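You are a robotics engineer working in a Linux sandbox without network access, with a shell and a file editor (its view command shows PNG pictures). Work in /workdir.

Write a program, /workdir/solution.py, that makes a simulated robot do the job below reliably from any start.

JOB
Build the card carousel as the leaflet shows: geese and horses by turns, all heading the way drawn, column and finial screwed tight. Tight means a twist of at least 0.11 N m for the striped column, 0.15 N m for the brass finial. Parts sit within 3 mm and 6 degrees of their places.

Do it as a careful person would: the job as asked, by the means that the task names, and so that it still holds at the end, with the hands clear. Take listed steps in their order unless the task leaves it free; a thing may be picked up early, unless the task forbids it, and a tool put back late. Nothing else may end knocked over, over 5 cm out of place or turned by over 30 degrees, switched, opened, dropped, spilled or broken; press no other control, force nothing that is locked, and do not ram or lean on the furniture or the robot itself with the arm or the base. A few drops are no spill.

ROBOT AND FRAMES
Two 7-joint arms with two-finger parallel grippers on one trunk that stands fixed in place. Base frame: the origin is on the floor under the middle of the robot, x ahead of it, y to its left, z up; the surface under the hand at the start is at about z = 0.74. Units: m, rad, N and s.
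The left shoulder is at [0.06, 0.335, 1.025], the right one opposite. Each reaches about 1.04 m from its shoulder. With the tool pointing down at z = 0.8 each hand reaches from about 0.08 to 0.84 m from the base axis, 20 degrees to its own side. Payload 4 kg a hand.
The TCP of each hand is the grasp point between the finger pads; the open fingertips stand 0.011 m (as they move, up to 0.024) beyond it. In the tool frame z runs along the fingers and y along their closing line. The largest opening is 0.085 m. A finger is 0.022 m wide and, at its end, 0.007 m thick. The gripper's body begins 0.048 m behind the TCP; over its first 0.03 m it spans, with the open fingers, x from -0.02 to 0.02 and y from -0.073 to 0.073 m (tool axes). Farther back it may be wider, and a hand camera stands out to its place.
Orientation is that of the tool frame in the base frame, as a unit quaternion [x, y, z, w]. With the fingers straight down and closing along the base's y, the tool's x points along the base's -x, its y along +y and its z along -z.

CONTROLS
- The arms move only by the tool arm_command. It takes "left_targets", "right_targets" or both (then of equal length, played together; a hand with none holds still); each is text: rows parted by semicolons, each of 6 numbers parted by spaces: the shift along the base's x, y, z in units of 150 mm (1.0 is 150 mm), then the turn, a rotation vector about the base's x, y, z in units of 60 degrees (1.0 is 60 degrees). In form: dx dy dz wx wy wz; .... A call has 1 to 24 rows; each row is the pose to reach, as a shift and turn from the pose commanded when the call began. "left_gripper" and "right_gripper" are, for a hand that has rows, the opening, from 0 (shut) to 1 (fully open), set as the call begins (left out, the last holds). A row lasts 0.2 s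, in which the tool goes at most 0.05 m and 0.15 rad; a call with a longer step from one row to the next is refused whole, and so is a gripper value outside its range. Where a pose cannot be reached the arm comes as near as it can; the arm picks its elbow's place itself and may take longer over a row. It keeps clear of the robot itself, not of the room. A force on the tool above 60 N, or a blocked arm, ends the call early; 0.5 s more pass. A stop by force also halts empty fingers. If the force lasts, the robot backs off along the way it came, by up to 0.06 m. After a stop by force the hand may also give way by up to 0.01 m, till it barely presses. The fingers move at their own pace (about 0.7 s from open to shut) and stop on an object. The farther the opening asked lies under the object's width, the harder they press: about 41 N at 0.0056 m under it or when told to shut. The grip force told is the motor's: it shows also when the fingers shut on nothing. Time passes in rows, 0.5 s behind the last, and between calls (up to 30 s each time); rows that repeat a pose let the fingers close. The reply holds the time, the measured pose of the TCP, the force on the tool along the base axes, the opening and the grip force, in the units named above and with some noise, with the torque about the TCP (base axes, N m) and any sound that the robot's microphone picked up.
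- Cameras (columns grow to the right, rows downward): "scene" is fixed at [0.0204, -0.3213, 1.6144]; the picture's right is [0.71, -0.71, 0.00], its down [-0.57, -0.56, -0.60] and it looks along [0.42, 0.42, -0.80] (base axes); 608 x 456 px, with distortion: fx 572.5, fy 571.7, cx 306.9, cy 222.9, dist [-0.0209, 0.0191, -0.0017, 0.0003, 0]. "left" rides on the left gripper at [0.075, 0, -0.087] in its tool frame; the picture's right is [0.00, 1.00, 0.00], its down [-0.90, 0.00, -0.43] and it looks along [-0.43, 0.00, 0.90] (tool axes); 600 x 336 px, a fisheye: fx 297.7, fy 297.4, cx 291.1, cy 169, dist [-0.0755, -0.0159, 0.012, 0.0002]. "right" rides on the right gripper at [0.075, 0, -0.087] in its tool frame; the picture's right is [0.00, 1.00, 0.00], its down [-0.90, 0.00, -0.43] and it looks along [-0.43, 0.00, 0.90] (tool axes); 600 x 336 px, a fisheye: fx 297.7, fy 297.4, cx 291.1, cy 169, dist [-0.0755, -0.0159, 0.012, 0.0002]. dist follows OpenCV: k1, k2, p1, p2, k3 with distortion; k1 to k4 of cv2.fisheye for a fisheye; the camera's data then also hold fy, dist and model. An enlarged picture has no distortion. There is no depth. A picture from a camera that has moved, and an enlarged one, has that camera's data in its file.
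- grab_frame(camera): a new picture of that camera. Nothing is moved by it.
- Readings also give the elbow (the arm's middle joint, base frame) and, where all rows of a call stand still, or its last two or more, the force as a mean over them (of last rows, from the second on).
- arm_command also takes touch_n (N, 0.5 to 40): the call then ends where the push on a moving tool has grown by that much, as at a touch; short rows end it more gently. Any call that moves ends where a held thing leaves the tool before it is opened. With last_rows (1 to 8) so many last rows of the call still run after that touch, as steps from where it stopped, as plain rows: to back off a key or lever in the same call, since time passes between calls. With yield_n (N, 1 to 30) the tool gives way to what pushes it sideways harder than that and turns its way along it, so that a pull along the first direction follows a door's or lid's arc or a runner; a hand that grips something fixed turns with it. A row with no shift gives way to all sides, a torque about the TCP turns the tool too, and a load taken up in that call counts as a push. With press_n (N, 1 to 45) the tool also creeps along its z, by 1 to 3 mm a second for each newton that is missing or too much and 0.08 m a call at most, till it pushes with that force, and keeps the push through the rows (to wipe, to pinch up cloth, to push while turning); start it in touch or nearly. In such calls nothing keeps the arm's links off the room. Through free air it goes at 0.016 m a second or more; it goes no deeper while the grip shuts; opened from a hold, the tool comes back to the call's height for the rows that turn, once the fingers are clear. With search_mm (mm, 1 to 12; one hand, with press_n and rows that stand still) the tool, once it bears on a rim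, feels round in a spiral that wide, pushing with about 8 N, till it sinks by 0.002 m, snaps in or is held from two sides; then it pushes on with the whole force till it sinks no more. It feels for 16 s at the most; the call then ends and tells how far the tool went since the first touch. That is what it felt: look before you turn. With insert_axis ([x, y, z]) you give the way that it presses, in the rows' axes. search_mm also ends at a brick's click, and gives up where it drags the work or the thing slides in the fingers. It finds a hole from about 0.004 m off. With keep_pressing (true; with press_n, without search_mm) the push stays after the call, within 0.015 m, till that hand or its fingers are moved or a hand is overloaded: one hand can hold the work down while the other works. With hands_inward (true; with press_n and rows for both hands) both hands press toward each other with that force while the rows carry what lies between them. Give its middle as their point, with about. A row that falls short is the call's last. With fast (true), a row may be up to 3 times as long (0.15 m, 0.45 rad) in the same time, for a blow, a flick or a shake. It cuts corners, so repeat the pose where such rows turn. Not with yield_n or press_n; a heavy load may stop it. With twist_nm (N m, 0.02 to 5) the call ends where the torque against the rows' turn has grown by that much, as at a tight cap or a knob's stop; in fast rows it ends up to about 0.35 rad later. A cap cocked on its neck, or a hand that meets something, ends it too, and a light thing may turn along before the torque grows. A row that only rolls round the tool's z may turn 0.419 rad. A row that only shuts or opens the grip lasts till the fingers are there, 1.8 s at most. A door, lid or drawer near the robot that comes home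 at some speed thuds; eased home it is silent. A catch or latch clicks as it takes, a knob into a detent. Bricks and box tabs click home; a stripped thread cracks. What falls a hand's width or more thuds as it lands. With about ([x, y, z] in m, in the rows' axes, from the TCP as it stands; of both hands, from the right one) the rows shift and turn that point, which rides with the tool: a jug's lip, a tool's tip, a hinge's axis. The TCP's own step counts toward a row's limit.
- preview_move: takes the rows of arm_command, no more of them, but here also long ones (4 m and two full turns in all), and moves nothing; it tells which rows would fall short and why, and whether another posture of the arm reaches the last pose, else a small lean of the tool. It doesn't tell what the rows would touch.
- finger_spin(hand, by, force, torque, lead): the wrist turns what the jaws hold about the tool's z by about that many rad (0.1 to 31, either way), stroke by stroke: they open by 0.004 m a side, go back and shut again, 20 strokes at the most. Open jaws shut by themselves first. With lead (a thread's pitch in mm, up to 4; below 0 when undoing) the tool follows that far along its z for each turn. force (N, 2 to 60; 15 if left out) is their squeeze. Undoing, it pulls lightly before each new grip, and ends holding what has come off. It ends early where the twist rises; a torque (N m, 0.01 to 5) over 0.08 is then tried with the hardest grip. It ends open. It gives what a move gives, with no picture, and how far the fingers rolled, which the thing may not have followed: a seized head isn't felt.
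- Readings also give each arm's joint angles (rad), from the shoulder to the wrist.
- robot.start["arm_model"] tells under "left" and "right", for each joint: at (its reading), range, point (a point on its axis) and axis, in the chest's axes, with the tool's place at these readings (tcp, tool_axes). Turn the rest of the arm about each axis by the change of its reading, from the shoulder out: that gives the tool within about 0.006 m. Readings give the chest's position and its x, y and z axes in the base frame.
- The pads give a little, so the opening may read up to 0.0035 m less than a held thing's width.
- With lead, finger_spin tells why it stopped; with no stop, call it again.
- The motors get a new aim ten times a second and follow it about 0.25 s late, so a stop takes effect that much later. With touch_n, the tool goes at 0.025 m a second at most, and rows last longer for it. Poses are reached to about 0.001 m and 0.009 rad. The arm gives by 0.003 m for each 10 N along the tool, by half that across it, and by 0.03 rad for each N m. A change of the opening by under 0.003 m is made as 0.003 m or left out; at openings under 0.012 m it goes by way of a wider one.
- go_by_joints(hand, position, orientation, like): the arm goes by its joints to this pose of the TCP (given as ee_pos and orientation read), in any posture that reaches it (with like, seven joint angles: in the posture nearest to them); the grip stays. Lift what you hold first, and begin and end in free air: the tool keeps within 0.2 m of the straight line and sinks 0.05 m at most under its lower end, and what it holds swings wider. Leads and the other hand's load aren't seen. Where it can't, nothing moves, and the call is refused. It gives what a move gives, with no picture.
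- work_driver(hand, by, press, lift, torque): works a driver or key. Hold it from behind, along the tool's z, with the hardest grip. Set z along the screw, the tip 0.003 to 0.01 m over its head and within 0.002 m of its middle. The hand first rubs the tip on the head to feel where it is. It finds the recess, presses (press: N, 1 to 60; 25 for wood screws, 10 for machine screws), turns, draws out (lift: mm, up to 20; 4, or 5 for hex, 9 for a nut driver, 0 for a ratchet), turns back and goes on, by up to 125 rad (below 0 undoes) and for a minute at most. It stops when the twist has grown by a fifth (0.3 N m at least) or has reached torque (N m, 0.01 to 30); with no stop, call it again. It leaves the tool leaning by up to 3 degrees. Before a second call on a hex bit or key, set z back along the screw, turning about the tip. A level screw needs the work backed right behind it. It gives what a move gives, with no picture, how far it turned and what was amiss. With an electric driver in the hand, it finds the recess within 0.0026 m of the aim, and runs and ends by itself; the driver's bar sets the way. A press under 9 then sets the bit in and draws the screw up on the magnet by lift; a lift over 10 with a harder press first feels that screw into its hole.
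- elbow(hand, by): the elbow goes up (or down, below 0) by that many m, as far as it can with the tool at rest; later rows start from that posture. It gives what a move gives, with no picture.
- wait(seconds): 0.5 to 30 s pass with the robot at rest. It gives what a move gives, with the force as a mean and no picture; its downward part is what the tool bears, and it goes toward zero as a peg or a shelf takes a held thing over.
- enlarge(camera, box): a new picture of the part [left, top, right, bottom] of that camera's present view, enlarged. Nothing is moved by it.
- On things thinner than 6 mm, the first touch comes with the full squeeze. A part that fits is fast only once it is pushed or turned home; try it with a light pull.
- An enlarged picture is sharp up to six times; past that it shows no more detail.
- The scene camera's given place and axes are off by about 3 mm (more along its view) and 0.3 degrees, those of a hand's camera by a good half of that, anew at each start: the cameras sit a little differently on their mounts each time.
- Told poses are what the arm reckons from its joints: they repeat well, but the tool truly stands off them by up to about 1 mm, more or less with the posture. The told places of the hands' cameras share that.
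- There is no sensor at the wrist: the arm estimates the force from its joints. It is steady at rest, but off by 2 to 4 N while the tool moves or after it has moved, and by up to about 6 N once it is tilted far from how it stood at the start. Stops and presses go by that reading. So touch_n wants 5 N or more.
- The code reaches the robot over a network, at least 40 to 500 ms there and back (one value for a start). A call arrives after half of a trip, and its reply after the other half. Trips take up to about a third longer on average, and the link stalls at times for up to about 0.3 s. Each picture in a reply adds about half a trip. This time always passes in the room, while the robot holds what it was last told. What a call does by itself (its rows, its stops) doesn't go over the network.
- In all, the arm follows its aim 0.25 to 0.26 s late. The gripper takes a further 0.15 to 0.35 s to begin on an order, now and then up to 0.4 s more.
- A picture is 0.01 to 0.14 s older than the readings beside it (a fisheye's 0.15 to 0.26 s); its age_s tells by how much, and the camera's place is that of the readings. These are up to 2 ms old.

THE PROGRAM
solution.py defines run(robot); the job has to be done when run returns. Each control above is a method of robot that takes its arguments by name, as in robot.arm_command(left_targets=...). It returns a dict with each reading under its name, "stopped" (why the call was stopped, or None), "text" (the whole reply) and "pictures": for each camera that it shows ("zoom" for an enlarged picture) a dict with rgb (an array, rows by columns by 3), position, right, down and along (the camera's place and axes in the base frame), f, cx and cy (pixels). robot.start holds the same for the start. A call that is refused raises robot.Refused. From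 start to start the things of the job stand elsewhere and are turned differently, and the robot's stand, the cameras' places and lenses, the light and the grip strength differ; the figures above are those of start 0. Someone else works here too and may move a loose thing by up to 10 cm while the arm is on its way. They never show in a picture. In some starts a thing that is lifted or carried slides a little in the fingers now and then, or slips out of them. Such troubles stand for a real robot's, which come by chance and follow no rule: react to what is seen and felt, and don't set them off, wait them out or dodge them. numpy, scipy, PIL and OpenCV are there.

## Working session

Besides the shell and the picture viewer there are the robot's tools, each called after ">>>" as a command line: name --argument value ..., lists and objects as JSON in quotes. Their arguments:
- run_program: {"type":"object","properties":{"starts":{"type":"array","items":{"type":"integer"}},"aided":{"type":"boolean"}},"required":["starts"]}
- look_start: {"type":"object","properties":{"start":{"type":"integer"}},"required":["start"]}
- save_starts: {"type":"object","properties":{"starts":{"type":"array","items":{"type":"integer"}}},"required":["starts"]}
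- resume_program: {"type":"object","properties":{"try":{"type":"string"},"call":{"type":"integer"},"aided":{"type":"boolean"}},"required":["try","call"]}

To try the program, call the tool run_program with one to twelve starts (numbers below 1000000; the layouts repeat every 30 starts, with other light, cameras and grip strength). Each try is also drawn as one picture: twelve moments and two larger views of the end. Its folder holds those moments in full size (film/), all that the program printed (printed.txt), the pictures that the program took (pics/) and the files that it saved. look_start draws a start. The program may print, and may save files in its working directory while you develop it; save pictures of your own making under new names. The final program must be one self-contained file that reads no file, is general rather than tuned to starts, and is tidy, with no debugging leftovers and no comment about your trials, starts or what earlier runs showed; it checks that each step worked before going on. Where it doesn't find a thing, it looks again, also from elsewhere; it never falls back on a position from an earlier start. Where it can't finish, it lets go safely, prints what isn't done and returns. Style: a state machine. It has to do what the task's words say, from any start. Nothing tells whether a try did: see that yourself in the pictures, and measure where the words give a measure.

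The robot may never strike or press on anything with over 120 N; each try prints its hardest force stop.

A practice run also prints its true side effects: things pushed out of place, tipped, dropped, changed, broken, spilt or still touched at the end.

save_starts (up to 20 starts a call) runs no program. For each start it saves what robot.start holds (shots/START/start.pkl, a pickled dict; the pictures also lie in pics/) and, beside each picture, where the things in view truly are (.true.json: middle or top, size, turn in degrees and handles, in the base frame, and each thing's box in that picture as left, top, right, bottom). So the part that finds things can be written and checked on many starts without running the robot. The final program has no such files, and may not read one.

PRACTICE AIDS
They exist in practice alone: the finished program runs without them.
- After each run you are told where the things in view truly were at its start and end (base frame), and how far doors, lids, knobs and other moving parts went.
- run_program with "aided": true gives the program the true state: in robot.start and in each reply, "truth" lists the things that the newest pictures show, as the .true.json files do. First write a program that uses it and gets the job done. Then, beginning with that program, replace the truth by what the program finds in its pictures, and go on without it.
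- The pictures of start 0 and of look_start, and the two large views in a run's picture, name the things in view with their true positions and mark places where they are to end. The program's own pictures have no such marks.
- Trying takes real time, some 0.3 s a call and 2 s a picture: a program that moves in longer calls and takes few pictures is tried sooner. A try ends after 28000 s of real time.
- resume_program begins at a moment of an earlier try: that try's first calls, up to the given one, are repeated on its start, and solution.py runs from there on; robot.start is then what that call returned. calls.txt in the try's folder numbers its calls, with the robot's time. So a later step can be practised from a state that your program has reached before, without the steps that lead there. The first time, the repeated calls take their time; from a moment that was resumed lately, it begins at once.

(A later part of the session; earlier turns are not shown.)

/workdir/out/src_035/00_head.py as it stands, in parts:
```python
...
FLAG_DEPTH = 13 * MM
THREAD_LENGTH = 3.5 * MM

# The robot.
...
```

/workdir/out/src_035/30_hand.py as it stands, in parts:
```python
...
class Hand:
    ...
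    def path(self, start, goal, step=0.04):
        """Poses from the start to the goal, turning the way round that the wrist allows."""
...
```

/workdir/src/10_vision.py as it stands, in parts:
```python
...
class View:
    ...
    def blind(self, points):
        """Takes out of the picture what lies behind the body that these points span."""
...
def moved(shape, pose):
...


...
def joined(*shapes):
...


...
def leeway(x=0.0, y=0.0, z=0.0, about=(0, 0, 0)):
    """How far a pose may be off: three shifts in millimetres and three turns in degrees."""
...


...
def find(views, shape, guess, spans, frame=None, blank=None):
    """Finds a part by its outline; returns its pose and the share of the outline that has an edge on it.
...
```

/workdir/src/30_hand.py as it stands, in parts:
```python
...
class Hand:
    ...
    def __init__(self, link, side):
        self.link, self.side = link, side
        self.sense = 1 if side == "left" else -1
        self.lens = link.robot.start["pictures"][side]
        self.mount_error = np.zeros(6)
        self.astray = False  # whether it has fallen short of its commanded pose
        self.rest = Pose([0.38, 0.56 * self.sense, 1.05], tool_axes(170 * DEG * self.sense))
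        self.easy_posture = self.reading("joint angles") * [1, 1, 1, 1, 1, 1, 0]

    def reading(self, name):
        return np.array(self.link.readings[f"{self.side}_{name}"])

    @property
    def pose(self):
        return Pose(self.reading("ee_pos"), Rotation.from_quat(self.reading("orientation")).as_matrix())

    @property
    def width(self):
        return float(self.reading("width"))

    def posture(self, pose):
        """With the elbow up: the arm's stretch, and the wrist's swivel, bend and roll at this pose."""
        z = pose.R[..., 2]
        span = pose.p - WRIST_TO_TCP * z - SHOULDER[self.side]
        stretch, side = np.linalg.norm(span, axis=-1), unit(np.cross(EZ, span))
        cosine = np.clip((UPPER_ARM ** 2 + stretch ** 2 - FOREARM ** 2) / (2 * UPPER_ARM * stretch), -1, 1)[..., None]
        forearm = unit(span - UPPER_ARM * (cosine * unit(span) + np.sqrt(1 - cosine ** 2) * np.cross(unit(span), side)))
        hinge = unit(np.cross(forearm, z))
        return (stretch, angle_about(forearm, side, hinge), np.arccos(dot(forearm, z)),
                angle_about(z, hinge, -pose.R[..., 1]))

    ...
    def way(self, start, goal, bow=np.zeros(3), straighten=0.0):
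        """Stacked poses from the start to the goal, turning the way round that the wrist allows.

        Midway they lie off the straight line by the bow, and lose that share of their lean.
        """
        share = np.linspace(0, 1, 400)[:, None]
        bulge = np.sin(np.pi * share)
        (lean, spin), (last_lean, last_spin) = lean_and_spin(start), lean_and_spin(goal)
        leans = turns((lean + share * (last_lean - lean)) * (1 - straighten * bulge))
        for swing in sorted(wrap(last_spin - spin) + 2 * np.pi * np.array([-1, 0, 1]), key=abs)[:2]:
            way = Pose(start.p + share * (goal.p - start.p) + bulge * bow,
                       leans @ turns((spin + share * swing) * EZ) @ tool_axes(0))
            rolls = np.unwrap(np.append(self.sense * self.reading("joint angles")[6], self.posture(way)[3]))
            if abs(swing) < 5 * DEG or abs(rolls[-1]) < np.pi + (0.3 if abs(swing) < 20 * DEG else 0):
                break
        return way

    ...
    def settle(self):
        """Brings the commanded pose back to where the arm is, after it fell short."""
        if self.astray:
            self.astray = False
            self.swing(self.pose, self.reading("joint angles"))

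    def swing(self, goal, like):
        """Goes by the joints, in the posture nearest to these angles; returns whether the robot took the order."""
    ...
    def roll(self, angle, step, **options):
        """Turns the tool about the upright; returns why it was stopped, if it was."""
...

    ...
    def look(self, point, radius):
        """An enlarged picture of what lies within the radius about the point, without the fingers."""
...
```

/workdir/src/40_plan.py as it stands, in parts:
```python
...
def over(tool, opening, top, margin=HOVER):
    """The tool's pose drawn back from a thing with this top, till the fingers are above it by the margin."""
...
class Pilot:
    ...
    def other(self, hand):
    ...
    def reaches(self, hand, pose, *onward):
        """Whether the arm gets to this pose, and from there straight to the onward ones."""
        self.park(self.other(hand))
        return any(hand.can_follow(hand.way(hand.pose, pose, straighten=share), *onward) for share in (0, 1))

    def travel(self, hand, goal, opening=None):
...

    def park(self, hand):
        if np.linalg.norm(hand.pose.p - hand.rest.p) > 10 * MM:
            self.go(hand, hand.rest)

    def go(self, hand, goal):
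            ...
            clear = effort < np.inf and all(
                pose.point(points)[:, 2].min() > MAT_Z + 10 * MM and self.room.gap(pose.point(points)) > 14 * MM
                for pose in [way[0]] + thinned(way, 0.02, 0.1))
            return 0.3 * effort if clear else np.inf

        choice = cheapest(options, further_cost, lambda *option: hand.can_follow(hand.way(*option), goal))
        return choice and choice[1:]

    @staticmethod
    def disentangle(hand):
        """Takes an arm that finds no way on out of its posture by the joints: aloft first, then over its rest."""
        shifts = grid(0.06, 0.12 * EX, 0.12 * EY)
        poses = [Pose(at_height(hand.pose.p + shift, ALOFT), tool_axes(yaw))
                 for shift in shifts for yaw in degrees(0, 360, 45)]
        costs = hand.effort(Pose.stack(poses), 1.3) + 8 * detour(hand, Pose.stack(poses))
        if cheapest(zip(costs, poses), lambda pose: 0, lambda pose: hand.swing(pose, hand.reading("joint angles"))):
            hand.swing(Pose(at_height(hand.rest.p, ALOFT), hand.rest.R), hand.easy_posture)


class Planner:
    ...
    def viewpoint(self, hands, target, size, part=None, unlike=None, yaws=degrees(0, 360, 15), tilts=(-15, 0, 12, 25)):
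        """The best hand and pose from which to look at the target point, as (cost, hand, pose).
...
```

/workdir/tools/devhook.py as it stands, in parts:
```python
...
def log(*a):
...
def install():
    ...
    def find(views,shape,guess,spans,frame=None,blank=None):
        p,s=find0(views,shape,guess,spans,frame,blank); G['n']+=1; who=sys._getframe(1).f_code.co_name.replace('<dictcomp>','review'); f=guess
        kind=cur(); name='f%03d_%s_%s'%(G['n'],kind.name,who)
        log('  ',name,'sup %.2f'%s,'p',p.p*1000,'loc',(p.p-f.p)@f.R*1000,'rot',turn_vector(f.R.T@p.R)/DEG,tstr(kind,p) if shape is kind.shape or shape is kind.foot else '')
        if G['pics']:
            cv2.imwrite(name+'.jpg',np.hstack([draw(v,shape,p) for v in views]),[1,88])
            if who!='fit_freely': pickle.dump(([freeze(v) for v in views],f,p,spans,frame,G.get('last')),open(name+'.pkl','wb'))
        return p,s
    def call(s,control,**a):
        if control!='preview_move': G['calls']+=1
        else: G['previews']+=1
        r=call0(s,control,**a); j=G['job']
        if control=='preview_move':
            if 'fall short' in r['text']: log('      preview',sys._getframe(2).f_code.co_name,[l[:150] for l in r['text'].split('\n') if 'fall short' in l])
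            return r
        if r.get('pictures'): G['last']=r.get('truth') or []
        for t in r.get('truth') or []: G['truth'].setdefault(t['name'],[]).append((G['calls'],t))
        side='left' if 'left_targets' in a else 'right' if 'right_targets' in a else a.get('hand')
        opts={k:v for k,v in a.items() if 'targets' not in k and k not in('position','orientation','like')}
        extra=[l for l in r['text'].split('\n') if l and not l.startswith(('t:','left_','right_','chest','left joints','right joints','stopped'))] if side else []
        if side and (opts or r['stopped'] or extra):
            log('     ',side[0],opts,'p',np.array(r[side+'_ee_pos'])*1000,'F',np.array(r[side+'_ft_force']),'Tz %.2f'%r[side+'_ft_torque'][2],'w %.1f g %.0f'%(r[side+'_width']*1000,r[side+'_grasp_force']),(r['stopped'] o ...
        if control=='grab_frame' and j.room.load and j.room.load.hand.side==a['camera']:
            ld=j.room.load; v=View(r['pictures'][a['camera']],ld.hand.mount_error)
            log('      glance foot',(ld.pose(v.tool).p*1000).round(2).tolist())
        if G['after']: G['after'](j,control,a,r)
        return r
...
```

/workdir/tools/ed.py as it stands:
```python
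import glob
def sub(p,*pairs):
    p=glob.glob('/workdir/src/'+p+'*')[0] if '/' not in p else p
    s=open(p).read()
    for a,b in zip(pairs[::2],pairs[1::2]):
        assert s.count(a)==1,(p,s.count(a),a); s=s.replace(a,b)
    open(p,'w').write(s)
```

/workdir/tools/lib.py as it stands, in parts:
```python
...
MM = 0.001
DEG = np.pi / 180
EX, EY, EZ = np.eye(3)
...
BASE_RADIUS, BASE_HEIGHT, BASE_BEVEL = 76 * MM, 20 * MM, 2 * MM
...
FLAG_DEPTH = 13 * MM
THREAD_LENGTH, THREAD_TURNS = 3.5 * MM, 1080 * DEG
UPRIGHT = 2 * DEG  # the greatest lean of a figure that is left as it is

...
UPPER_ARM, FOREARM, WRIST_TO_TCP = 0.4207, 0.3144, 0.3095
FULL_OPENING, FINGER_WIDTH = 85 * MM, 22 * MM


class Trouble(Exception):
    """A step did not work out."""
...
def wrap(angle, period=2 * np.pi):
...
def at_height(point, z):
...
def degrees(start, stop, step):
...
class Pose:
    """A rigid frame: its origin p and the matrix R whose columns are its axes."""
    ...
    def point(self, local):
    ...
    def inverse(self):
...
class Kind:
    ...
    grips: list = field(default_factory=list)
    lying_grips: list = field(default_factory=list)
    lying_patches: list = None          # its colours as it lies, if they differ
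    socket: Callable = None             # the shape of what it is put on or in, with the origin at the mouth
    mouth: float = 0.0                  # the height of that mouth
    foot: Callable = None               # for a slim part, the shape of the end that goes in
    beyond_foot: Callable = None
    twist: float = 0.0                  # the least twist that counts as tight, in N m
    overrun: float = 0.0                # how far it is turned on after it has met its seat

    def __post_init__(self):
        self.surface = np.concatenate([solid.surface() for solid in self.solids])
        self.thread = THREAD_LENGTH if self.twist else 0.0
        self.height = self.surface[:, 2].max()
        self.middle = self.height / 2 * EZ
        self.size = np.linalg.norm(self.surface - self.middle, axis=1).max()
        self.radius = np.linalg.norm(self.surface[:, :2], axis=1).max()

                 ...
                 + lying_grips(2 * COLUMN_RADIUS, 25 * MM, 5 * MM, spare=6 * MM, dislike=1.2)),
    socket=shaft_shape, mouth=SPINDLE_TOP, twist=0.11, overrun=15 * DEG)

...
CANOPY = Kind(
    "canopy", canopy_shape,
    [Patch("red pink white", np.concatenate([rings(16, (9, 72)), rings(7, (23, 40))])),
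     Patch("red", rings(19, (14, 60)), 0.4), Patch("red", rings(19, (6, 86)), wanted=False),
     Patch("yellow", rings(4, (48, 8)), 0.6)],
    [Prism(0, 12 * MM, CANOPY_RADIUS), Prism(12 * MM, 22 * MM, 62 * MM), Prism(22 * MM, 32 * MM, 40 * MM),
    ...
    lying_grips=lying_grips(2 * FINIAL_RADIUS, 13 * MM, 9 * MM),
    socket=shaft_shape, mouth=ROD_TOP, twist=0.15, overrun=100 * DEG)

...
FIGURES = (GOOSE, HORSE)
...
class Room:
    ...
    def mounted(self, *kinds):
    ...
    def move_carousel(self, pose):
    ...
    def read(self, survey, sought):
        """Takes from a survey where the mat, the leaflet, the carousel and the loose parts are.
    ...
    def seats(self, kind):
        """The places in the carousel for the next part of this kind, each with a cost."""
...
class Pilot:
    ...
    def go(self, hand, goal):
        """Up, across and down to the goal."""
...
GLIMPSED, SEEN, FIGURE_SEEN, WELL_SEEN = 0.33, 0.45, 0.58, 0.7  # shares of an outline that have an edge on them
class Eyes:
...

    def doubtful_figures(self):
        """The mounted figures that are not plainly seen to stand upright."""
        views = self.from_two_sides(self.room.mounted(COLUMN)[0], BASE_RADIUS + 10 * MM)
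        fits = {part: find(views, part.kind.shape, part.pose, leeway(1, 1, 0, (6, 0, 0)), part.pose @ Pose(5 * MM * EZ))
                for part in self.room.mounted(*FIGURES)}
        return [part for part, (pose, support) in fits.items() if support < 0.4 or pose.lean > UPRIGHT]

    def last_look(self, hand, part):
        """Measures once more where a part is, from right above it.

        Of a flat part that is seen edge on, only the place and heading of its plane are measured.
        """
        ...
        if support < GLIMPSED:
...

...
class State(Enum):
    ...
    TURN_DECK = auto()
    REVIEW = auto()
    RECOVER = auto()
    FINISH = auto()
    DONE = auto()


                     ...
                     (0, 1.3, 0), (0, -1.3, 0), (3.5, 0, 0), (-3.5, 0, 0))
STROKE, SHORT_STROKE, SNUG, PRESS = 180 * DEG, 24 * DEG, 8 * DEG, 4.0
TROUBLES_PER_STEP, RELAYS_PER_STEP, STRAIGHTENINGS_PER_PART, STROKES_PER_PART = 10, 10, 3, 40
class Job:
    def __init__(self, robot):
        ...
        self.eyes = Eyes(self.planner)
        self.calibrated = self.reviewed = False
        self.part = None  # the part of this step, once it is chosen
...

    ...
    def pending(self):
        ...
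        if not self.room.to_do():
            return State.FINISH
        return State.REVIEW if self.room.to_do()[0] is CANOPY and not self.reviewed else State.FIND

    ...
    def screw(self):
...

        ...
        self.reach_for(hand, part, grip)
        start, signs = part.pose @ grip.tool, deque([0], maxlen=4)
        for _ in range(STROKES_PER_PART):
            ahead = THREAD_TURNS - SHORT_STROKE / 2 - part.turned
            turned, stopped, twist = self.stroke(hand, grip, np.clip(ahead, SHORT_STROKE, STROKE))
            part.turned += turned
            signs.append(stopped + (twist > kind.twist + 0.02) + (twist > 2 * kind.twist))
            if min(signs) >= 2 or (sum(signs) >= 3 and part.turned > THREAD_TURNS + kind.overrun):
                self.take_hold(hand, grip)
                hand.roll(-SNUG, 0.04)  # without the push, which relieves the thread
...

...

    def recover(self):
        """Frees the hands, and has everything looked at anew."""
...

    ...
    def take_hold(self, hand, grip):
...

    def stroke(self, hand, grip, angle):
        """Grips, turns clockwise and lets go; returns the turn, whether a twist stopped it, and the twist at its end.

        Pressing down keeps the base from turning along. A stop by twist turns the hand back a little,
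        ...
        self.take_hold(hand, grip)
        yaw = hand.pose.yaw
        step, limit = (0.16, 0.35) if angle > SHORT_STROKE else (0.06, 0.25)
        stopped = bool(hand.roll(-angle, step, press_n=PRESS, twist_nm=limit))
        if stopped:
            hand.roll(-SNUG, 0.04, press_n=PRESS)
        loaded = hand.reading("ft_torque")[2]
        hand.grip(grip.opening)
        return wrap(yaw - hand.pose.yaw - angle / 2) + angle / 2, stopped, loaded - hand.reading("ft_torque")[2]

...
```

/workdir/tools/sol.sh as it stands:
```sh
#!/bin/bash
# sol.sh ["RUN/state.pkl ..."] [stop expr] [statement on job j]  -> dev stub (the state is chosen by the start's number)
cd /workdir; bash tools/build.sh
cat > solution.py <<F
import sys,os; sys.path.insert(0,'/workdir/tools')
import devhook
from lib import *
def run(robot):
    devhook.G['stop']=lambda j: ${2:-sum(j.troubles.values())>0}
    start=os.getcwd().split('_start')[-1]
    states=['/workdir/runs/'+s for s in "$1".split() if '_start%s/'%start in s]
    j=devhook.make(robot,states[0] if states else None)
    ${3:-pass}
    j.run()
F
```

```bash
cd /workdir && cat tools/xs.py | head -50; cat tools/scr.py; python tools/scr.py 049 2>/dev/null | cut -c1-400 | tail -14; grep -h "XS\|xs " runs/050_start{63,73,89}/log.txt | head -80 | cut -c1-200
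```

```text
import sys,os; sys.path.insert(0,'/workdir/tools')
import devhook
from lib import *
def setup(j):
    for p in j.room.parts:
        if p.kind in FIGURES: p.checked=True
    j.reviewed=True
    devhook.G['stop']=lambda j: sum(j.troubles.values())>7 or (j.state is State.SCREW and j.part.kind is FINIAL and experiment(j))
class Gauge:
    def __init__(s,j,hand): s.j,s.h,s.last,s.tot=j,hand,None,np.zeros(4)
    def show(s,tag,stopped=None):
        r=s.j.link.readings; T={t['name'].split()[-1]:t['yaw'] for t in r.get('truth') or []}
        now=np.array([T.get(k,np.nan) for k in('finial','base','canopy','column')])
        if s.last is not None:
            d=np.nan_to_num(s.last-now); d=(d+100)%360-100; s.tot+=d
        s.last=now
        print('%-6s rel %5.0f base %4.0f can %4.0f col %3.0f Tz %5.2f Txy %5.2f %5.2f F %4.1f %4.1f %4.1f z %.1f g %.0f %s'%(tag,s.tot[0]-s.tot[1],s.tot[1],s.tot[2]-s.tot[1],s.tot[3]-s.tot[1],s.h.reading('ft_torque')[2],*s.h.reading('ft_torque')[:2],*s.h.reading('ft_force'),s.h.pose.p[2]*1000,s.h.reading('grasp_force'),'STOP' if stopped else ''),[l for l in r['text'].split('\n') if 'heard' in l] or '')
def begin(j):
    part=j.part; _,hand,_,grip=j.planner.turning([part],-STROKE-SNUG); j.reach_for(hand,part,grip); start=part.pose@grip.tool
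    g=Gauge(j,hand); hand.look(part.middle,.09); g.show('start')
    return part,hand,grip,start,g
def experiment(j):
    part,hand,grip,start,g=begin(j)
    def back():
        hand.grip(grip.opening); g.show('open'); hand.roll((start.yaw-hand.pose.yaw+.3)%(2*np.pi)-.3,.4); hand.move(start)
    for k in range(6):
        hand.grip(0); a=(180 if k<5 else 140)*DEG; hand.roll(-a,.16,press_n=4); g.show('run'); back()
    for press,n in ((0,12),(2,8),(0,4),(4,8),(0,4)):
        hand.grip(0); g.show('shut')
        for k in range(n):
            hand.roll(-10*DEG,.05,**({'press_n':press} if press else {})); g.show('p%d'%press)
        back()
    hand.roll(-90*DEG,.4); hand.grip(0); g.show('shut')
    for k in range(8):
        hand.roll(6*DEG,.05,press_n=4); g.show('undo')
    back(); j.clear_of(hand,part)
    return True
# scr.py RUN : the strokes of the screw steps
import sys,re,glob
for f in sorted(glob.glob('/workdir/runs/%s*/log.txt'%sys.argv[1])):
    on=False; out=[]
    for l in open(f):
        if '==' in l:
            on='SCREW' in l
            if on: name=l.split()[4]; out.append('\n  '+name+':')
        elif on and 'Tz' in l:
            tz=float(re.search(r'Tz (\S+)',l)[1]); z=re.search(r'p \[\s*\S+\s+\S+\s+(\S+?)\s*\]',l)[1]; g=re.search(r' g (\d+)',l)[1]
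            y=dict(re.findall(r"\('(.{6})', (-?\d+)",l)); fz=re.search(r'F \[\s*\S+\s+\S+\s+(\S+?)\s*\]',l)[1]
            if 'press_n' in l: out.append(('S' if 'stopped' in l else 'R' if 'twist' in l else 's')+'(%s)'%fz); last=tz; G=g
            elif re.search(r"gripper': 0\.[1-9]",l) and out[-1][0] in 'SRs': out.append('%.2f@%s/b%s |'%(last-tz,y.get(name,'?'),y.get('l base','?')))
    print(f.split('/')[-2],'g',G if out else '',' '.join(out))
  column: R(2.8) 0.01@17/b-91 | R(2.7) -0.04@-163/b-91 | R(5.7) 0.03@17/b-91 | R(4.) 0.04@-163/b-91 | R(4.8) 0.02@18/b-91 | R(3.4) 0.13@-151/b-91 | S(-1.2) s(3.6) 0.49@-165/b-93 | S(-1.6) s(3.4) 0.33@-165/b-93 | S(-1.) s(4.5) 0.43@-165/b-93 | 
  finial: R(2.7) 0.03@115/b-93 | R(3.1) -0.07@-64/b-93 | R(4.6) -0.01@116/b-93 | R(5.2) 0.02@-64/b-93 | R(3.6) 0.01@116/b-93 | R(3.5) 0.00@-52/b-93 | R(3.6) 0.04@-74/b-93 | R(4.3) 0.03@-98/b-93 | R(3.1) 0.03@-121/b-93 | R(3.6) 0.06@-142/b-93 | S(-2.) s(4.2) 0.04@-161/b-93 | R(2.5) 0.01@-162/b-94 | S(-1.1) s(4.1) 0.20@-163/b-94 | S(-1.3) s(3.1) 0.20@-164/b-94 |
049_start64 g 24 
  column: R(1.) -0.03@-67/b-88 | R(4.5) 0.00@113/b-88 | R(4.) 0.01@-67/b-88 | R(2.1) -0.05@113/b-88 | R(1.8) 0.08@-68/b-88 | R(4.) 0.13@125/b-88 | S(1.8) s(3.9) 0.37@110/b-92 | S(0.6) s(5.) 0.41@98/b-104 | S(1.) s(5.6) 0.27@91/b-110 | 
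  finial: R(3.) -0.01@-96/b-110 | R(3.7) 0.01@84/b-110 | R(3.4) -0.03@-94/b-110 | R(3.6) -0.03@87/b-110 | R(3.8) 0.03@-93/b-110 | R(5.) 0.03@99/b-110 | R(3.2) -0.05@76/b-110 | R(5.1) 0.03@54/b-110 | R(3.7) 0.03@30/b-110 | R(2.6) 0.10@7/b-111 | R(4.9) 0.07@-3/b-111 | R(3.8) 0.20@-8/b-111 | S(-1.3) s(4.8) 0.20@-12/b-111 | S(-0.4) s(4.1) 0.11@-12/b-112 |
049_start68 g 30 
  column: S(1.7) s(7.1) 0.13@-135/b-89 | R(6.) -0.07@44/b-89 | R(5.5) -0.07@-137/b-91 | S(2.6) s(5.4) 0.02@109/b-90 | R(2.9) 0.02@-71/b-91 | R(2.5) 0.06@109/b-91 | S(3.) s(3.) 0.04@-40/b-91 | S(3.1) s(2.7) 0.31@-57/b-102 | S(1.6) s(3.2) 0.28@-75/b-121 | 
  finial: R(2.5) 0.10@61/b-121 | R(4.9) -0.17@-120/b-121 | R(4.7) -0.28@60/b-121 | R(4.1) 0.14@-120/b-121 | R(3.2) 0.04@59/b-121 | S(0.6) s(4.) -0.09@-52/b-121 | R(6.7) 0.03@-108/b-121 | S(1.1) s(3.) 0.01@-124/b-121 | S(1.2) s(3.) 0.00@-133/b-121 | R(4.3) 0.07@-155/b-121 | S(-0.2) s(3.9) 0.10@-162/b-121 |
049_start74 g 37 
  column: R(3.9) 0.01@-57/b-90 | R(4.1) 0.07@123/b-90 | R(3.1) 0.05@-57/b-90 | R(6.3) 0.02@123/b-90 | R(4.8) 0.05@-57/b-90 | R(4.1) 0.12@136/b-90 | S(1.3) s(3.5) 0.46@121/b-92 | S(0.3) s(6.) 0.49@115/b-98 | S(-0.2) s(2.9) 0.42@107/b-106 | 
  finial: R(1.8) 0.04@-20/b-95 | R(2.5) 0.00@161/b-95 | R(5.) 0.04@-17/b-95 | R(4.9) 0.02@163/b-95 | R(3.7) 0.07@-16/b-95 | S(1.) s(3.3) 0.01@-174/b-95 | R(3.2) -0.03@162/b-95 | R(4.1) 0.02@143/b-95 | R(2.7) 0.04@119/b-95 | S(0.7) s(3.1) 0.02@108/b-95 | R(4.) 0.05@94/b-95 | S(-0.5) s(3.2) 0.15@91/b-95 | S(0.9) s(4.6) 0.13@90/b-95 |
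049_start88 g 36 
  column: R(2.7) 0.02@-164/b-91 | S(-0.4) s(4.4) 0.02@138/b-91 | R(4.8) 0.02@-42/b-91 | R(3.) -0.01@138/b-91 | R(3.6) 0.02@-42/b-91 | R(2.8) 0.04@138/b-91 | R(4.2) 0.16@28/b-91 | S(0.4) s(4.5) 0.55@7/b-99 | S(0.) s(3.7) 0.47@-5/b-111 | 
  finial: R(3.5) 0.02@-47/b-112 | R(1.3) 0.01@133/b-112 | R(4.5) 0.03@-46/b-112 | R(3.4) 0.02@134/b-112 | R(4.) -0.01@-46/b-112 | R(4.7) 0.02@146/b-112 | R(4.4) 0.05@123/b-112 | R(4.3) 0.03@103/b-112 | R(4.7) 0.01@78/b-112 | R(3.) -0.02@61/b-112 | S(-1.4) s(5.4) 0.03@53/b-112 | S(1.6) s(5.9) 0.04@50/b-112 | S(-1.9) s(5.) 0.04@43/b-112 |
```

```bash
cd /workdir && for s in 63 73 89; do echo == $s; grep -v "^start\|^run" runs/050_start$s/printed.txt | awk '{printf "%s %s/b%s T%s z%s | ", $1,$3,$5,$11,$20} END {print ""}' ; tail -1 runs/050_start$s/printed.txt | cut -c1-150; done
```

```text
== 63
CALIBRATE: base/bnot T z | open 180/b0 T0.01 z947.0 | open 360/b0 T0.04 z947.0 | open 540/b0 T-0.04 z949.3 | open 720/b0 T-0.01 z947.0 | open 899/b0 T-0.06 z949.4 | open 1039/b0 T-0.11 z949.5 | shut 1039/b0 T-0.26 z949.9 | p0 1049/b0 T-0.04 z949.9 | p0 1059/b0 T0.05 z949.8 | p0 1069/b0 T0.11 z949.8 | p0 1079/b0 T0.01 z949.8 | p0 1084/b0 T0.13 z949.7 | p0 1085/b1 T0.08 z949.7 | p0 1086/b1 T-0.02 z949.6 | p0 1086/b1 T-0.03 z949.5 | p0 1086/b1 T-0.04 z949.5 | p0 1087/b1 T0.02 z949.4 | p0 1087/b1 T0.20 z949.3 | p0 1088/b1 T0.11 z949.3 | open 1088/b1 T0.00 z949.3 | shut 1088/b1 T-0.11 z949.8 | p2 1096/b1 T0.09 z949.5 | p2 1106/b1 T0.02 z949.6 | p2 1115/b2 T0.06 z949.4 | p2 1125/b2 T-0.07 z949.4 | p2 1129/b2 T-0.12 z949.2 | p2 1132/b2 T0.07 z949.0 | p2 1131/b3 T0.13 z948.7 | p2 1136/b3 T0.04 z948.5 | open 1136/b3 T-0.07 z947.1 | shut 1136/b3 T-0.17 z950.5 | p0 1136/b4 T0.10 z950.2 | p0 1136/b4 T0.12 z950.1 | p0 1136/b4 T0.01 z950.0 |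 p0 1136/b4 T0.12 z950.0 | open 1136/b4 T0.01 z950.0 | shut 1136/b4 T-0.01 z949.7 | p4 1139/b4 T-0.07 z949.1 | p4 1149/b4 T0.15 z949.2 | p4 1151/b4 T-0.01 z948.8 | p4 1160/b4 T-0.05 z948.7 | p4 1161/b4 T0.08 z948.4 | p4 1161/b4 T0.19 z947.9 | p4 1161/b4 T0.01 z947.2 | p4 1161/b5 T0.20 z946.7 | open 1161/b5 T0.02 z945.3 | shut 1161/b5 T-0.09 z949.6 | p0 1161/b5 T0.19 z949.5 | p0 1161/b5 T-0.08 z949.4 | p0 1161/b5 T0.15 z949.4 | p0 1161/b5 T0.07 z949.4 | open 1161/b5 T-0.09 z949.4 | shut 1161/b5 T-0.05 z949.6 | undo 1160/b5 T-0.24 z949.3 | undo 1155/b5 T-0.11 z949.2 | undo 1149/b5 T-0.09 z949.2 | undo 1143/b5 T-0.20 z949.2 | undo 1137/b5 T-0.09 z949.3 | undo 1131/b5 T-0.14 z949.2 | undo 1125/b5 T-0.05 z949.0 | undo 1119/b5 T-0.22 z949.1 | open 1119/b5 T-0.19 z949.2 | 
open   rel  1119 base    5 can  -36 col -38 Tz -0.19 Txy -0.11 -0.37 F -3.1  0.2 -1.7 z 949.2 g 0  
== 73
CHECK: carousel/bnot T z | CHECK: carousel/bnot T z | CHECK: carousel/bnot T z | open 180/b0 T0.11 z948.2 | open 360/b0 T0.03 z948.6 | open 539/b1 T0.02 z948.8 | open 719/b1 T0.07 z947.4 | open 899/b1 T0.02 z949.2 | open 1039/b1 T0.09 z947.6 | shut 1039/b1 T0.03 z949.8 | p0 1049/b1 T-0.05 z949.8 | p0 1059/b1 T-0.08 z949.7 | p0 1069/b1 T-0.16 z949.7 | p0 1079/b1 T-0.13 z949.7 | p0 1089/b1 T0.02 z949.6 | p0 1099/b1 T0.03 z949.6 | p0 1109/b1 T-0.16 z949.6 | p0 1119/b1 T0.07 z949.5 | p0 1129/b1 T0.08 z949.5 | p0 1139/b1 T-0.02 z949.5 | p0 1149/b1 T-0.02 z949.4 | p0 1159/b1 T0.14 z949.4 | open 1159/b1 T0.17 z949.4 | shut 1159/b1 T0.09 z949.2 | p2 1170/b1 T0.25 z949.2 | p2 1179/b1 T-0.01 z949.2 | p2 1189/b1 T-0.02 z949.1 | p2 1200/b1 T-0.11 z949.1 | p2 1210/b1 T0.05 z949.1 | p2 1220/b1 T-0.01 z949.0 | p2 1230/b1 T0.26 z949.0 | p2 1240/b1 T0.23 z949.0 | open 1240/b1 T0.20 z948.1 | shut 1240/b1 T0.02 z949.3 | p0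 1249/b1 T0.02 z949.3 | p0 1259/b1 T-0.13 z949.2 | p0 1269/b1 T0.03 z949.2 | p0 1279/b1 T0.09 z949.2 | open 1279/b1 T0.08 z949.2 | shut 1279/b1 T0.05 z949.2 | p4 1289/b1 T0.07 z949.1 | p4 1299/b1 T0.08 z949.0 | p4 1309/b1 T0.09 z949.0 | p4 1319/b1 T0.11 z948.9 | p4 1329/b1 T0.06 z948.9 | p4 1339/b1 T0.07 z948.9 | p4 1349/b1 T0.13 z948.8 | p4 1359/b1 T0.01 z948.8 | open 1359/b1 T0.01 z948.8 | shut 1359/b1 T-0.07 z949.4 | p0 1369/b1 T0.09 z949.4 | p0 1379/b1 T0.11 z949.4 | p0 1389/b1 T0.00 z949.3 | p0 1399/b1 T-0.03 z949.3 | open 1399/b1 T-0.04 z949.3 | shut 1399/b1 T0.07 z950.2 | undo 1393/b1 T-0.03 z950.2 | undo 1387/b1 T-0.01 z950.2 | undo 1381/b1 T0.08 z950.2 | undo 1375/b1 T0.18 z950.3 | undo 1369/b1 T0.17 z950.3 | undo 1363/b1 T-0.05 z950.3 | undo 1357/b1 T-0.02 z950.3 | undo 1351/b1 T0.06 z950.3 | open 1351/b1 T0.12 z949.0 | 
open   rel  1351 base    1 can  469 col 469 Tz  0.12 Txy  0.01 -0.10 F -1.4  0.0  1.8 z 949.0 g 0  
== 89
open 180/b0 T0.16 z946.0 | open 360/b0 T0.01 z949.4 | open 540/b0 T0.11 z946.2 | open 720/b0 T0.11 z946.2 | open 901/b0 T0.04 z949.0 | open 1040/b0 T0.06 z949.5 | shut 1040/b0 T-0.14 z949.9 | p0 1051/b0 T0.00 z949.8 | p0 1061/b0 T0.02 z949.8 | p0 1071/b0 T-0.03 z949.8 | p0 1081/b0 T0.14 z949.7 | p0 1085/b0 T0.14 z949.9 | p0 1086/b5 T0.28 z949.8 | p0 1092/b8 T0.29 z949.7 | p0 1093/b14 T0.22 z949.5 | p0 1093/b18 T0.24 z949.4 | p0 1093/b18 T0.17 z949.3 | p0 1093/b18 T0.19 z949.3 | p0 1094/b18 T0.33 z949.2 | open 1094/b18 T0.11 z949.3 | shut 1094/b18 T0.03 z949.5 | p2 1103/b18 T0.03 z949.2 | p2 1110/b19 T0.16 z949.6 | p2 1110/b23 T0.14 z949.4 | p2 1113/b23 T0.09 z949.0 | p2 1123/b23 T0.08 z948.9 | p2 1127/b23 T0.20 z948.8 | p2 1133/b23 T0.19 z948.8 | p2 1134/b23 T0.28 z948.4 | open 1134/b23 T-0.10 z948.1 | shut 1134/b23 T-0.05 z950.2 | p0 1133/b27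 T0.18 z950.1 | p0 1133/b27 T0.00 z950.1 | p0 1133/b27 T0.15 z950.1 | p0 1134/b29 T0.30 z950.0 | open 1134/b29 T0.13 z950.0 | shut 1134/b29 T0.14 z949.3 | p4 1141/b29 T0.06 z949.0 | p4 1151/b29 T0.11 z949.0 | p4 1159/b29 T0.35 z948.9 | p4 1160/b29 T0.15 z948.4 | p4 1161/b29 T0.13 z947.9 | p4 1161/b29 T0.18 z947.6 | p4 1161/b30 T0.33 z947.1 | p4 1161/b31 T0.30 z946.8 | open 1161/b31 T0.00 z945.5 | shut 1161/b31 T0.11 z949.3 | p0 1161/b38 T0.05 z949.3 | p0 1161/b46 T-0.05 z949.2 | p0 1161/b54 T0.10 z949.5 | p0 1161/b62 T0.20 z949.5 | open 1161/b62 T0.09 z949.8 | shut 1161/b62 T0.00 z950.6 | undo 1161/b57 T0.01 z950.0 | undo 1161/b52 T-0.09 z949.3 | undo 1156/b52 T-0.09 z949.2 | undo 1151/b51 T0.01 z949.3 | undo 1147/b50 T0.04 z949.1 | undo 1142/b49 T-0.11 z949.1 | undo 1136/b49 T0.06 z949.1 | undo 1130/b49 T-0.04 z949.3 | open 1130/b49 T0.05 z949.3 | 
open   rel  1130 base   49 can  -11 col -12 Tz  0.05 Txy  0.32  0.13 F  1.0 -1.3  0.3 z 949.3 g 0  
```

```bash
cd /workdir && sed -n 76,125p src/10_vision.py && cat > /tmp/e.py <<'F'
import sys; sys.path.insert(0,'/workdir/tools')
from ed import sub
sub('00_head','FULL_OPENING, FINGER_WIDTH = 85 * MM, 22 * MM\n','FULL_OPENING, FINGER_WIDTH = 85 * MM, 22 * MM\nEASY_POSTURE = np.array([-0.65, 0.2, 0.0, 1.6, 0.0, 1.35, 0.8])  # the joints of either arm at rest, elbow up\n',
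 'THREAD_LENGTH, THREAD_TURNS = 3.5 * MM, 1080 * DEG\n','THREAD_LENGTH = 3.5 * MM\n')
sub('30_hand','''        self.easy_posture = self.reading("joint angles") * [1, 1, 1, 1, 1, 1, 0]
''','','''    def posture(self, pose):''','''    @property
    def joints(self):
        return self.reading("joint angles")

    def posture(self, pose):''','self.swing(self.pose, self.reading("joint angles"))','self.swing(self.pose, self.joints)','self.reading("joint angles")[6]','self.joints[6]')
sub('40_plan','''        self.park(self.other(hand))
        return any(''','''        self.make_ready(hand)
        return any(''','''        self.park(self.other(hand))
        if opening and''','''        self.make_ready(hand)
        if opening and''','''    def park(self, hand):
        if np.linalg.norm(hand.pose.p - hand.rest.p) > 10 * MM:
            self.go(hand, hand.rest)
''','''    def make_ready(self, hand):
        """Parks the other hand, and this one too if its wrist has flipped over."""
        self.park(self.other(hand))
        if hand.joints[5] < 0:
            self.park(hand)

    def park(self, hand):
        """Takes the hand to its rest, where there is room to get an arm out of an odd posture."""
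        if np.linalg.norm(hand.pose.p - hand.rest.p) > 10 * MM:
            self.go(hand, hand.rest)
        if np.abs(hand.joints - EASY_POSTURE).max() > 1.5:
            hand.swing(hand.rest, EASY_POSTURE)
''','hand.swing(pose, hand.reading("joint angles"))','hand.swing(pose, hand.joints)','hand.easy_posture','EASY_POSTURE',
'"""Takes an arm that finds no way on out of its posture by the joints: aloft first, then over its rest."""','"""Frees an arm that finds no way on from where it is: by the joints it goes aloft, then over its rest."""')
sub('25_kinds','''    overrun: float = 0.0                # how far it is turned on after it has met its seat
''','''    run_down: float = 0.0               # how far it is turned briskly down its thread
    home: float = 0.0                   # and how far in all, at the least
''','twist=0.11, overrun=15 * DEG','twist=0.11, run_down=1068 * DEG, home=1093 * DEG','twist=0.15, overrun=100 * DEG','twist=0.15, run_down=1125 * DEG, home=1175 * DEG')
sub('50_job','STROKE, SHORT_STROKE, SNUG, PRESS = 180 * DEG, 24 * DEG, 8 * DEG, 4.0','STROKE, SNUG, PRESS = 188 * DEG, 8 * DEG, 4.0',
'''deque([0], maxlen=4)''','deque(maxlen=3)','''            ahead = THREAD_TURNS - SHORT_STROKE / 2 - part.turned
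            turned, stopped, twist = self.stroke(hand, grip, np.clip(ahead, SHORT_STROKE, STROKE))
            part.turned += turned
            signs.append(stopped + (twist > kind.twist + 0.02) + (twist > 2 * kind.twist))
            if min(signs) >= 2 or (sum(signs) >= 3 and part.turned > THREAD_TURNS + kind.overrun):
''','''            ahead, last = kind.run_down - part.turned, kind.home - kind.run_down + 2 * DEG
            turned, stops, twist = self.stroke(hand, grip, np.clip(ahead, last, STROKE), brisk=ahead > last)
            part.turned += turned
            signs.append(stops + (twist > kind.twist + 0.02) + (twist > 2 * kind.twist))
            if sum(signs) >= 3 and part.turned > kind.home:
''','''    def stroke(self, hand, grip, angle):
        """Grips, turns clockwise and lets go; returns the turn, whether a twist stopped it, and the twist at its end.
''','''    def stroke(self, hand, grip, angle, brisk):
        """Grips, turns clockwise and lets go; returns the turn, how often a twist stopped it, and the last twist.
''','''        yaw = hand.pose.yaw
        step, limit = (0.16, 0.35) if angle > SHORT_STROKE else (0.06, 0.25)
        stopped = bool(hand.roll(-angle, step, press_n=PRESS, twist_nm=limit))
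        if stopped:
            hand.roll(-SNUG, 0.04, press_n=PRESS)
''','''        midway, turned, stops = hand.pose.yaw - angle / 2, 0.0, 0
        step, limit = (0.16, 0.35) if brisk else (0.06, 0.25)
        while turned < angle - 2 * SNUG and stops < 3:
            if hand.roll(turned - angle, step, press_n=PRESS, twist_nm=limit):
                hand.roll(-SNUG, 0.04, press_n=PRESS)
                stops += 1
            elif hand.astray:
                raise Trouble(f"the {hand.side} wrist does not turn far enough")
            turned = wrap(midway - hand.pose.yaw) + angle / 2
''','return wrap(yaw - hand.pose.yaw - angle / 2) + angle / 2, stopped, loaded','return turned, stops, loaded',
'    REVIEW = auto()\n','    REVIEW = auto()\n    LOOK_OVER = auto()\n','self.calibrated = self.reviewed = False','self.calibrated = self.reviewed = self.looked_over = False',
'''            return State.FINISH
        return State.REVIEW''','''            return State.FINISH if self.looked_over else State.LOOK_OVER
        return State.REVIEW''','''    def recover(self):''','''    def look_over(self):
        """Looks under the canopy whether all figures have stayed in their seats."""
        self.looked_over = True
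        for part in self.eyes.missing_figures():
            part.checked = False
        return State.FINISH

    def recover(self):''')
sub('45_eyes','''    def last_look(self''','''    def missing_figures(self):
        """The figures that are not seen in their seats from any side, below the canopy."""
        room, views, figures = self.room, [], self.room.mounted(*FIGURES)
        middle, canopy = at_height(room.carousel.p, figures[0].middle[2]), room.mounted(CANOPY)[0]
        for yaw in np.array([50, 90, 130, -50, -90, -130]) * DEG:
            choice = self.planner.viewpoint(self.hands, middle, BASE_RADIUS, yaws=yaw + degrees(-20, 21, 10),
                                            tilts=(45, 35))
            if choice:
                self.pilot.travel(*choice[1:])
                views.append(choice[1].look(middle, BASE_RADIUS + 10 * MM))
                views[-1].blind(canopy.pose.point(CANOPY.surface))
        if not views:
            raise Trouble("no hand can look under the canopy")
        riders = joined(*[moved(part.kind.shape, room.carousel.inverse() @ part.pose) for part in figures])
        room.move_carousel(find(views, riders, room.carousel, leeway(3, 3, 0, (0, 0, 60)))[0])
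        return [part for part in figures if not any(self.in_its_seat([view], part)[1] > SEEN for view in views)]

    def last_look(self''','''        fits = {part: find(views, part.kind.shape, part.pose, leeway(1, 1, 0, (6, 0, 0)), part.pose @ Pose(5 * MM * EZ))
                for part in self.room.mounted(*FIGURES)}
''','''        fits = {part: self.in_its_seat(views, part) for part in self.room.mounted(*FIGURES)}
''','''    def doubtful_figures(self):''','''    @staticmethod
    def in_its_seat(views, part):
        """Fits a mounted figure, which may lean as far as its slot lets it."""
        return find(views, part.kind.shape, part.pose, leeway(1, 1, 0, (6, 0, 0)), part.pose @ Pose(5 * MM * EZ))

    def doubtful_figures(self):''')
F
python /tmp/e.py; bash tools/build.sh; python tools/unused.py
```

```text
def polygon(corners, spacing):
    """The edges from corner to corner."""
    return np.concatenate([line(a, b, max(1, int(np.linalg.norm(b - a) / spacing)))
                           for a, b in zip(corners[:-1], corners[1:])])


def flanks(eye, radius, low, high, count, narrowing=0.0):
    """The two sides of a cylinder or cone about z, as seen from the eye; none if it is seen end on."""
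    off_axis, at_eye = np.hypot(eye[0], eye[1]), radius - narrowing * (eye[2] - low) / (high - low)
    if off_axis < abs(at_eye) + 0.1 * abs(eye[2] - high):
        return np.zeros((0, 2, 3))
    sides = [heading(bearing(eye) + sign * np.arccos(at_eye / off_axis)) for sign in (-1, 1)]
    return np.concatenate([line(radius * side + low * EZ, (radius - narrowing) * side + high * EZ, count)
                           for side in sides])


def facing_arc(eye, z, radius, count, far=False, half_span=75 * DEG):
    """The part of a circle about z that is nearest to the eye, or farthest from it."""
    middle = bearing(eye) + (np.pi if far else 0.0)
    return arc(z * EZ, radius, count, middle - half_span, middle + half_span)


def steepness(eye, z):
    """The tangent of the angle at which the eye looks down on the point of the axis at this height."""
    return (eye[2] - z) / max(np.hypot(eye[0], eye[1]), MM)


def rim(eye, z, radius, count, side=1):
    """The upper or lower rim of a cylinder about z: all of it if its face is well seen, else its near side."""
    return circle(z, radius, 2 * count) if side * steepness(eye, z) > 0.3 else facing_arc(eye, z, radius, count)


def placed(outline, pose):
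    return np.stack([pose.point(outline[:, 0]), outline[:, 1] @ pose.R.T], 1)


def moved(shape, pose):
    back = pose.inverse()
    return lambda eye: placed(shape(back.point(eye)), pose)


def raised(shape, z):
    return moved(shape, Pose(z * EZ))


def joined(*shapes):
    return lambda eye: np.concatenate([shape(eye) for shape in shapes])

unused ['_', '__getitem__', '__init__', '__matmul__', '__post_init__', 'check', 'finish', 'look_over', 'mount', 'pick', 'relay', 'review', 'screw', 'turn_deck']
undefined ['refusal', 'trouble']
```

```bash
cd /workdir && cat > /tmp/e.py <<'F'
import sys; sys.path.insert(0,'/workdir/tools')
from ed import sub
sub('50_job','''        self.take_hold(hand, grip)
        midway, turned, stops = hand.pose.yaw - angle / 2, 0.0, 0
        step, limit = (0.16, 0.35) if brisk else (0.06, 0.25)
        while turned < angle - 2 * SNUG and stops < 3:
            if hand.roll(turned - angle, step, press_n=PRESS, twist_nm=limit):
                hand.roll(-SNUG, 0.04, press_n=PRESS)
                stops += 1
            elif hand.astray:
                raise Trouble(f"the {hand.side} wrist does not turn far enough")
            turned = wrap(midway - hand.pose.yaw) + angle / 2
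''','''        def turned():
            return wrap(midway - hand.pose.yaw) + angle / 2

        self.take_hold(hand, grip)
        midway, stops = hand.pose.yaw - angle / 2, 0
        step, limit = (0.16, 0.35) if brisk else (0.06, 0.25)
        while stops < 3 and turned() < angle - 2 * SNUG:
            if not hand.roll(turned() - angle, step, press_n=PRESS, twist_nm=limit):
                break
            hand.roll(-SNUG, 0.04, press_n=PRESS)
            stops += 1
''','return turned, stops, loaded','return turned(), stops, loaded')
F
python /tmp/e.py
python - <<'F'
s=open('/workdir/tools/devhook.py').read()
s=s.replace("        if control=='grab_frame' and j.room.load","        if side and (r[side+'_joint angles'][5]<.15 or control=='go_by_joints'): log('      JOINTS',side,control,np.round(r[side+'_joint angles'],2).tolist())\n        if control=='grab_frame' and j.room.load")
s=s.replace("sys._getframe(1).f_code.co_name.replace('<dictcomp>','review')","sys._getframe(1).f_code.co_name")
open('/workdir/tools/devhook.py','w').write(s)
F
cat tools/br.sh; cat tools/dry.py | head -30; df -h /workdir | tail -1; du -sh runs; bash tools/sol.sh "" "sum(j.troubles.values())>8"
```

```text
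#!/bin/bash
# br.sh run [from-call] [width]: brief log
grep -v "^$" /workdir/runs/$1*/log.txt | grep -v "preview \(<\|go\|reaches\|confirm\)\|glance foot\|_fit_freely\| mat \[\| truth \[" | awk -F'[][ ]' -v n=${2:-0} '$2>=n' | awk '/_examine/{c++; last=$0; next} {if(c){print last" (x"c")"; c=0} print}' | sed -e 's/  */ /g; s/\[ /[/g; s/stopped in row/STOP row/; s/_gripper//; s/\([0-9]\.[0-9][0-9][0-9]\)[0-9]*/\1/g; s/ [0-9]*s\]/]/' | cut -c1-${3:-170}
# planner feasibility on the true layouts (previews stubbed)
import sys,time,pickle; sys.path.insert(0,'/workdir/tools')
from lib import *
from tab import truth
import glob
def leaflets():
    L={}
    for s in range(30):
        for t in truth(s):
            if 'leaflet' in t['name']: L[s]=t
    for f in glob.glob('runs/01[56]_*/survey.pkl'):
        for o in pickle.load(open(f,'rb')):
            for t in o['truth']:
                if 'leaflet' in t['name']: L[int(f[-13:-11])%30]=t
    return L
import os
if not os.path.exists('out/leaflets.pkl'): pickle.dump(leaflets(),open('out/leaflets.pkl','wb'))
LF=pickle.load(open('out/leaflets.pkl','rb'))
class Robot:
    def __init__(s,n): s.start=pickle.load(open(f'shots/{n}/start.pkl','rb'))
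def put(h,pose):
    r=h.link.readings; r[h.side+'_ee_pos']=pose.p; r[h.side+'_orientation']=Rotation.from_matrix(pose.R).as_quat()
    q=list(r[h.side+'_joint angles']); q[6]=h.sense*h.posture(pose)[3]; r[h.side+'_joint angles']=q
WORST=[0]
def follow(h,way,step=0):
    WORST[0]=max(WORST[0],h.strain(way).max()); put(h,way[-1])
Hand.can_follow=lambda *a: True
Hand.follow=follow
def setup(n,flip=0,shift=0*EZ):
    job=Job(Robot(n)); room=job.room; T=truth(n); g=lambda w:[t for t in T if t['name'].split()[-1]==w]
/dev/vda        252G   14G   68G  17% /
12G	runs
```

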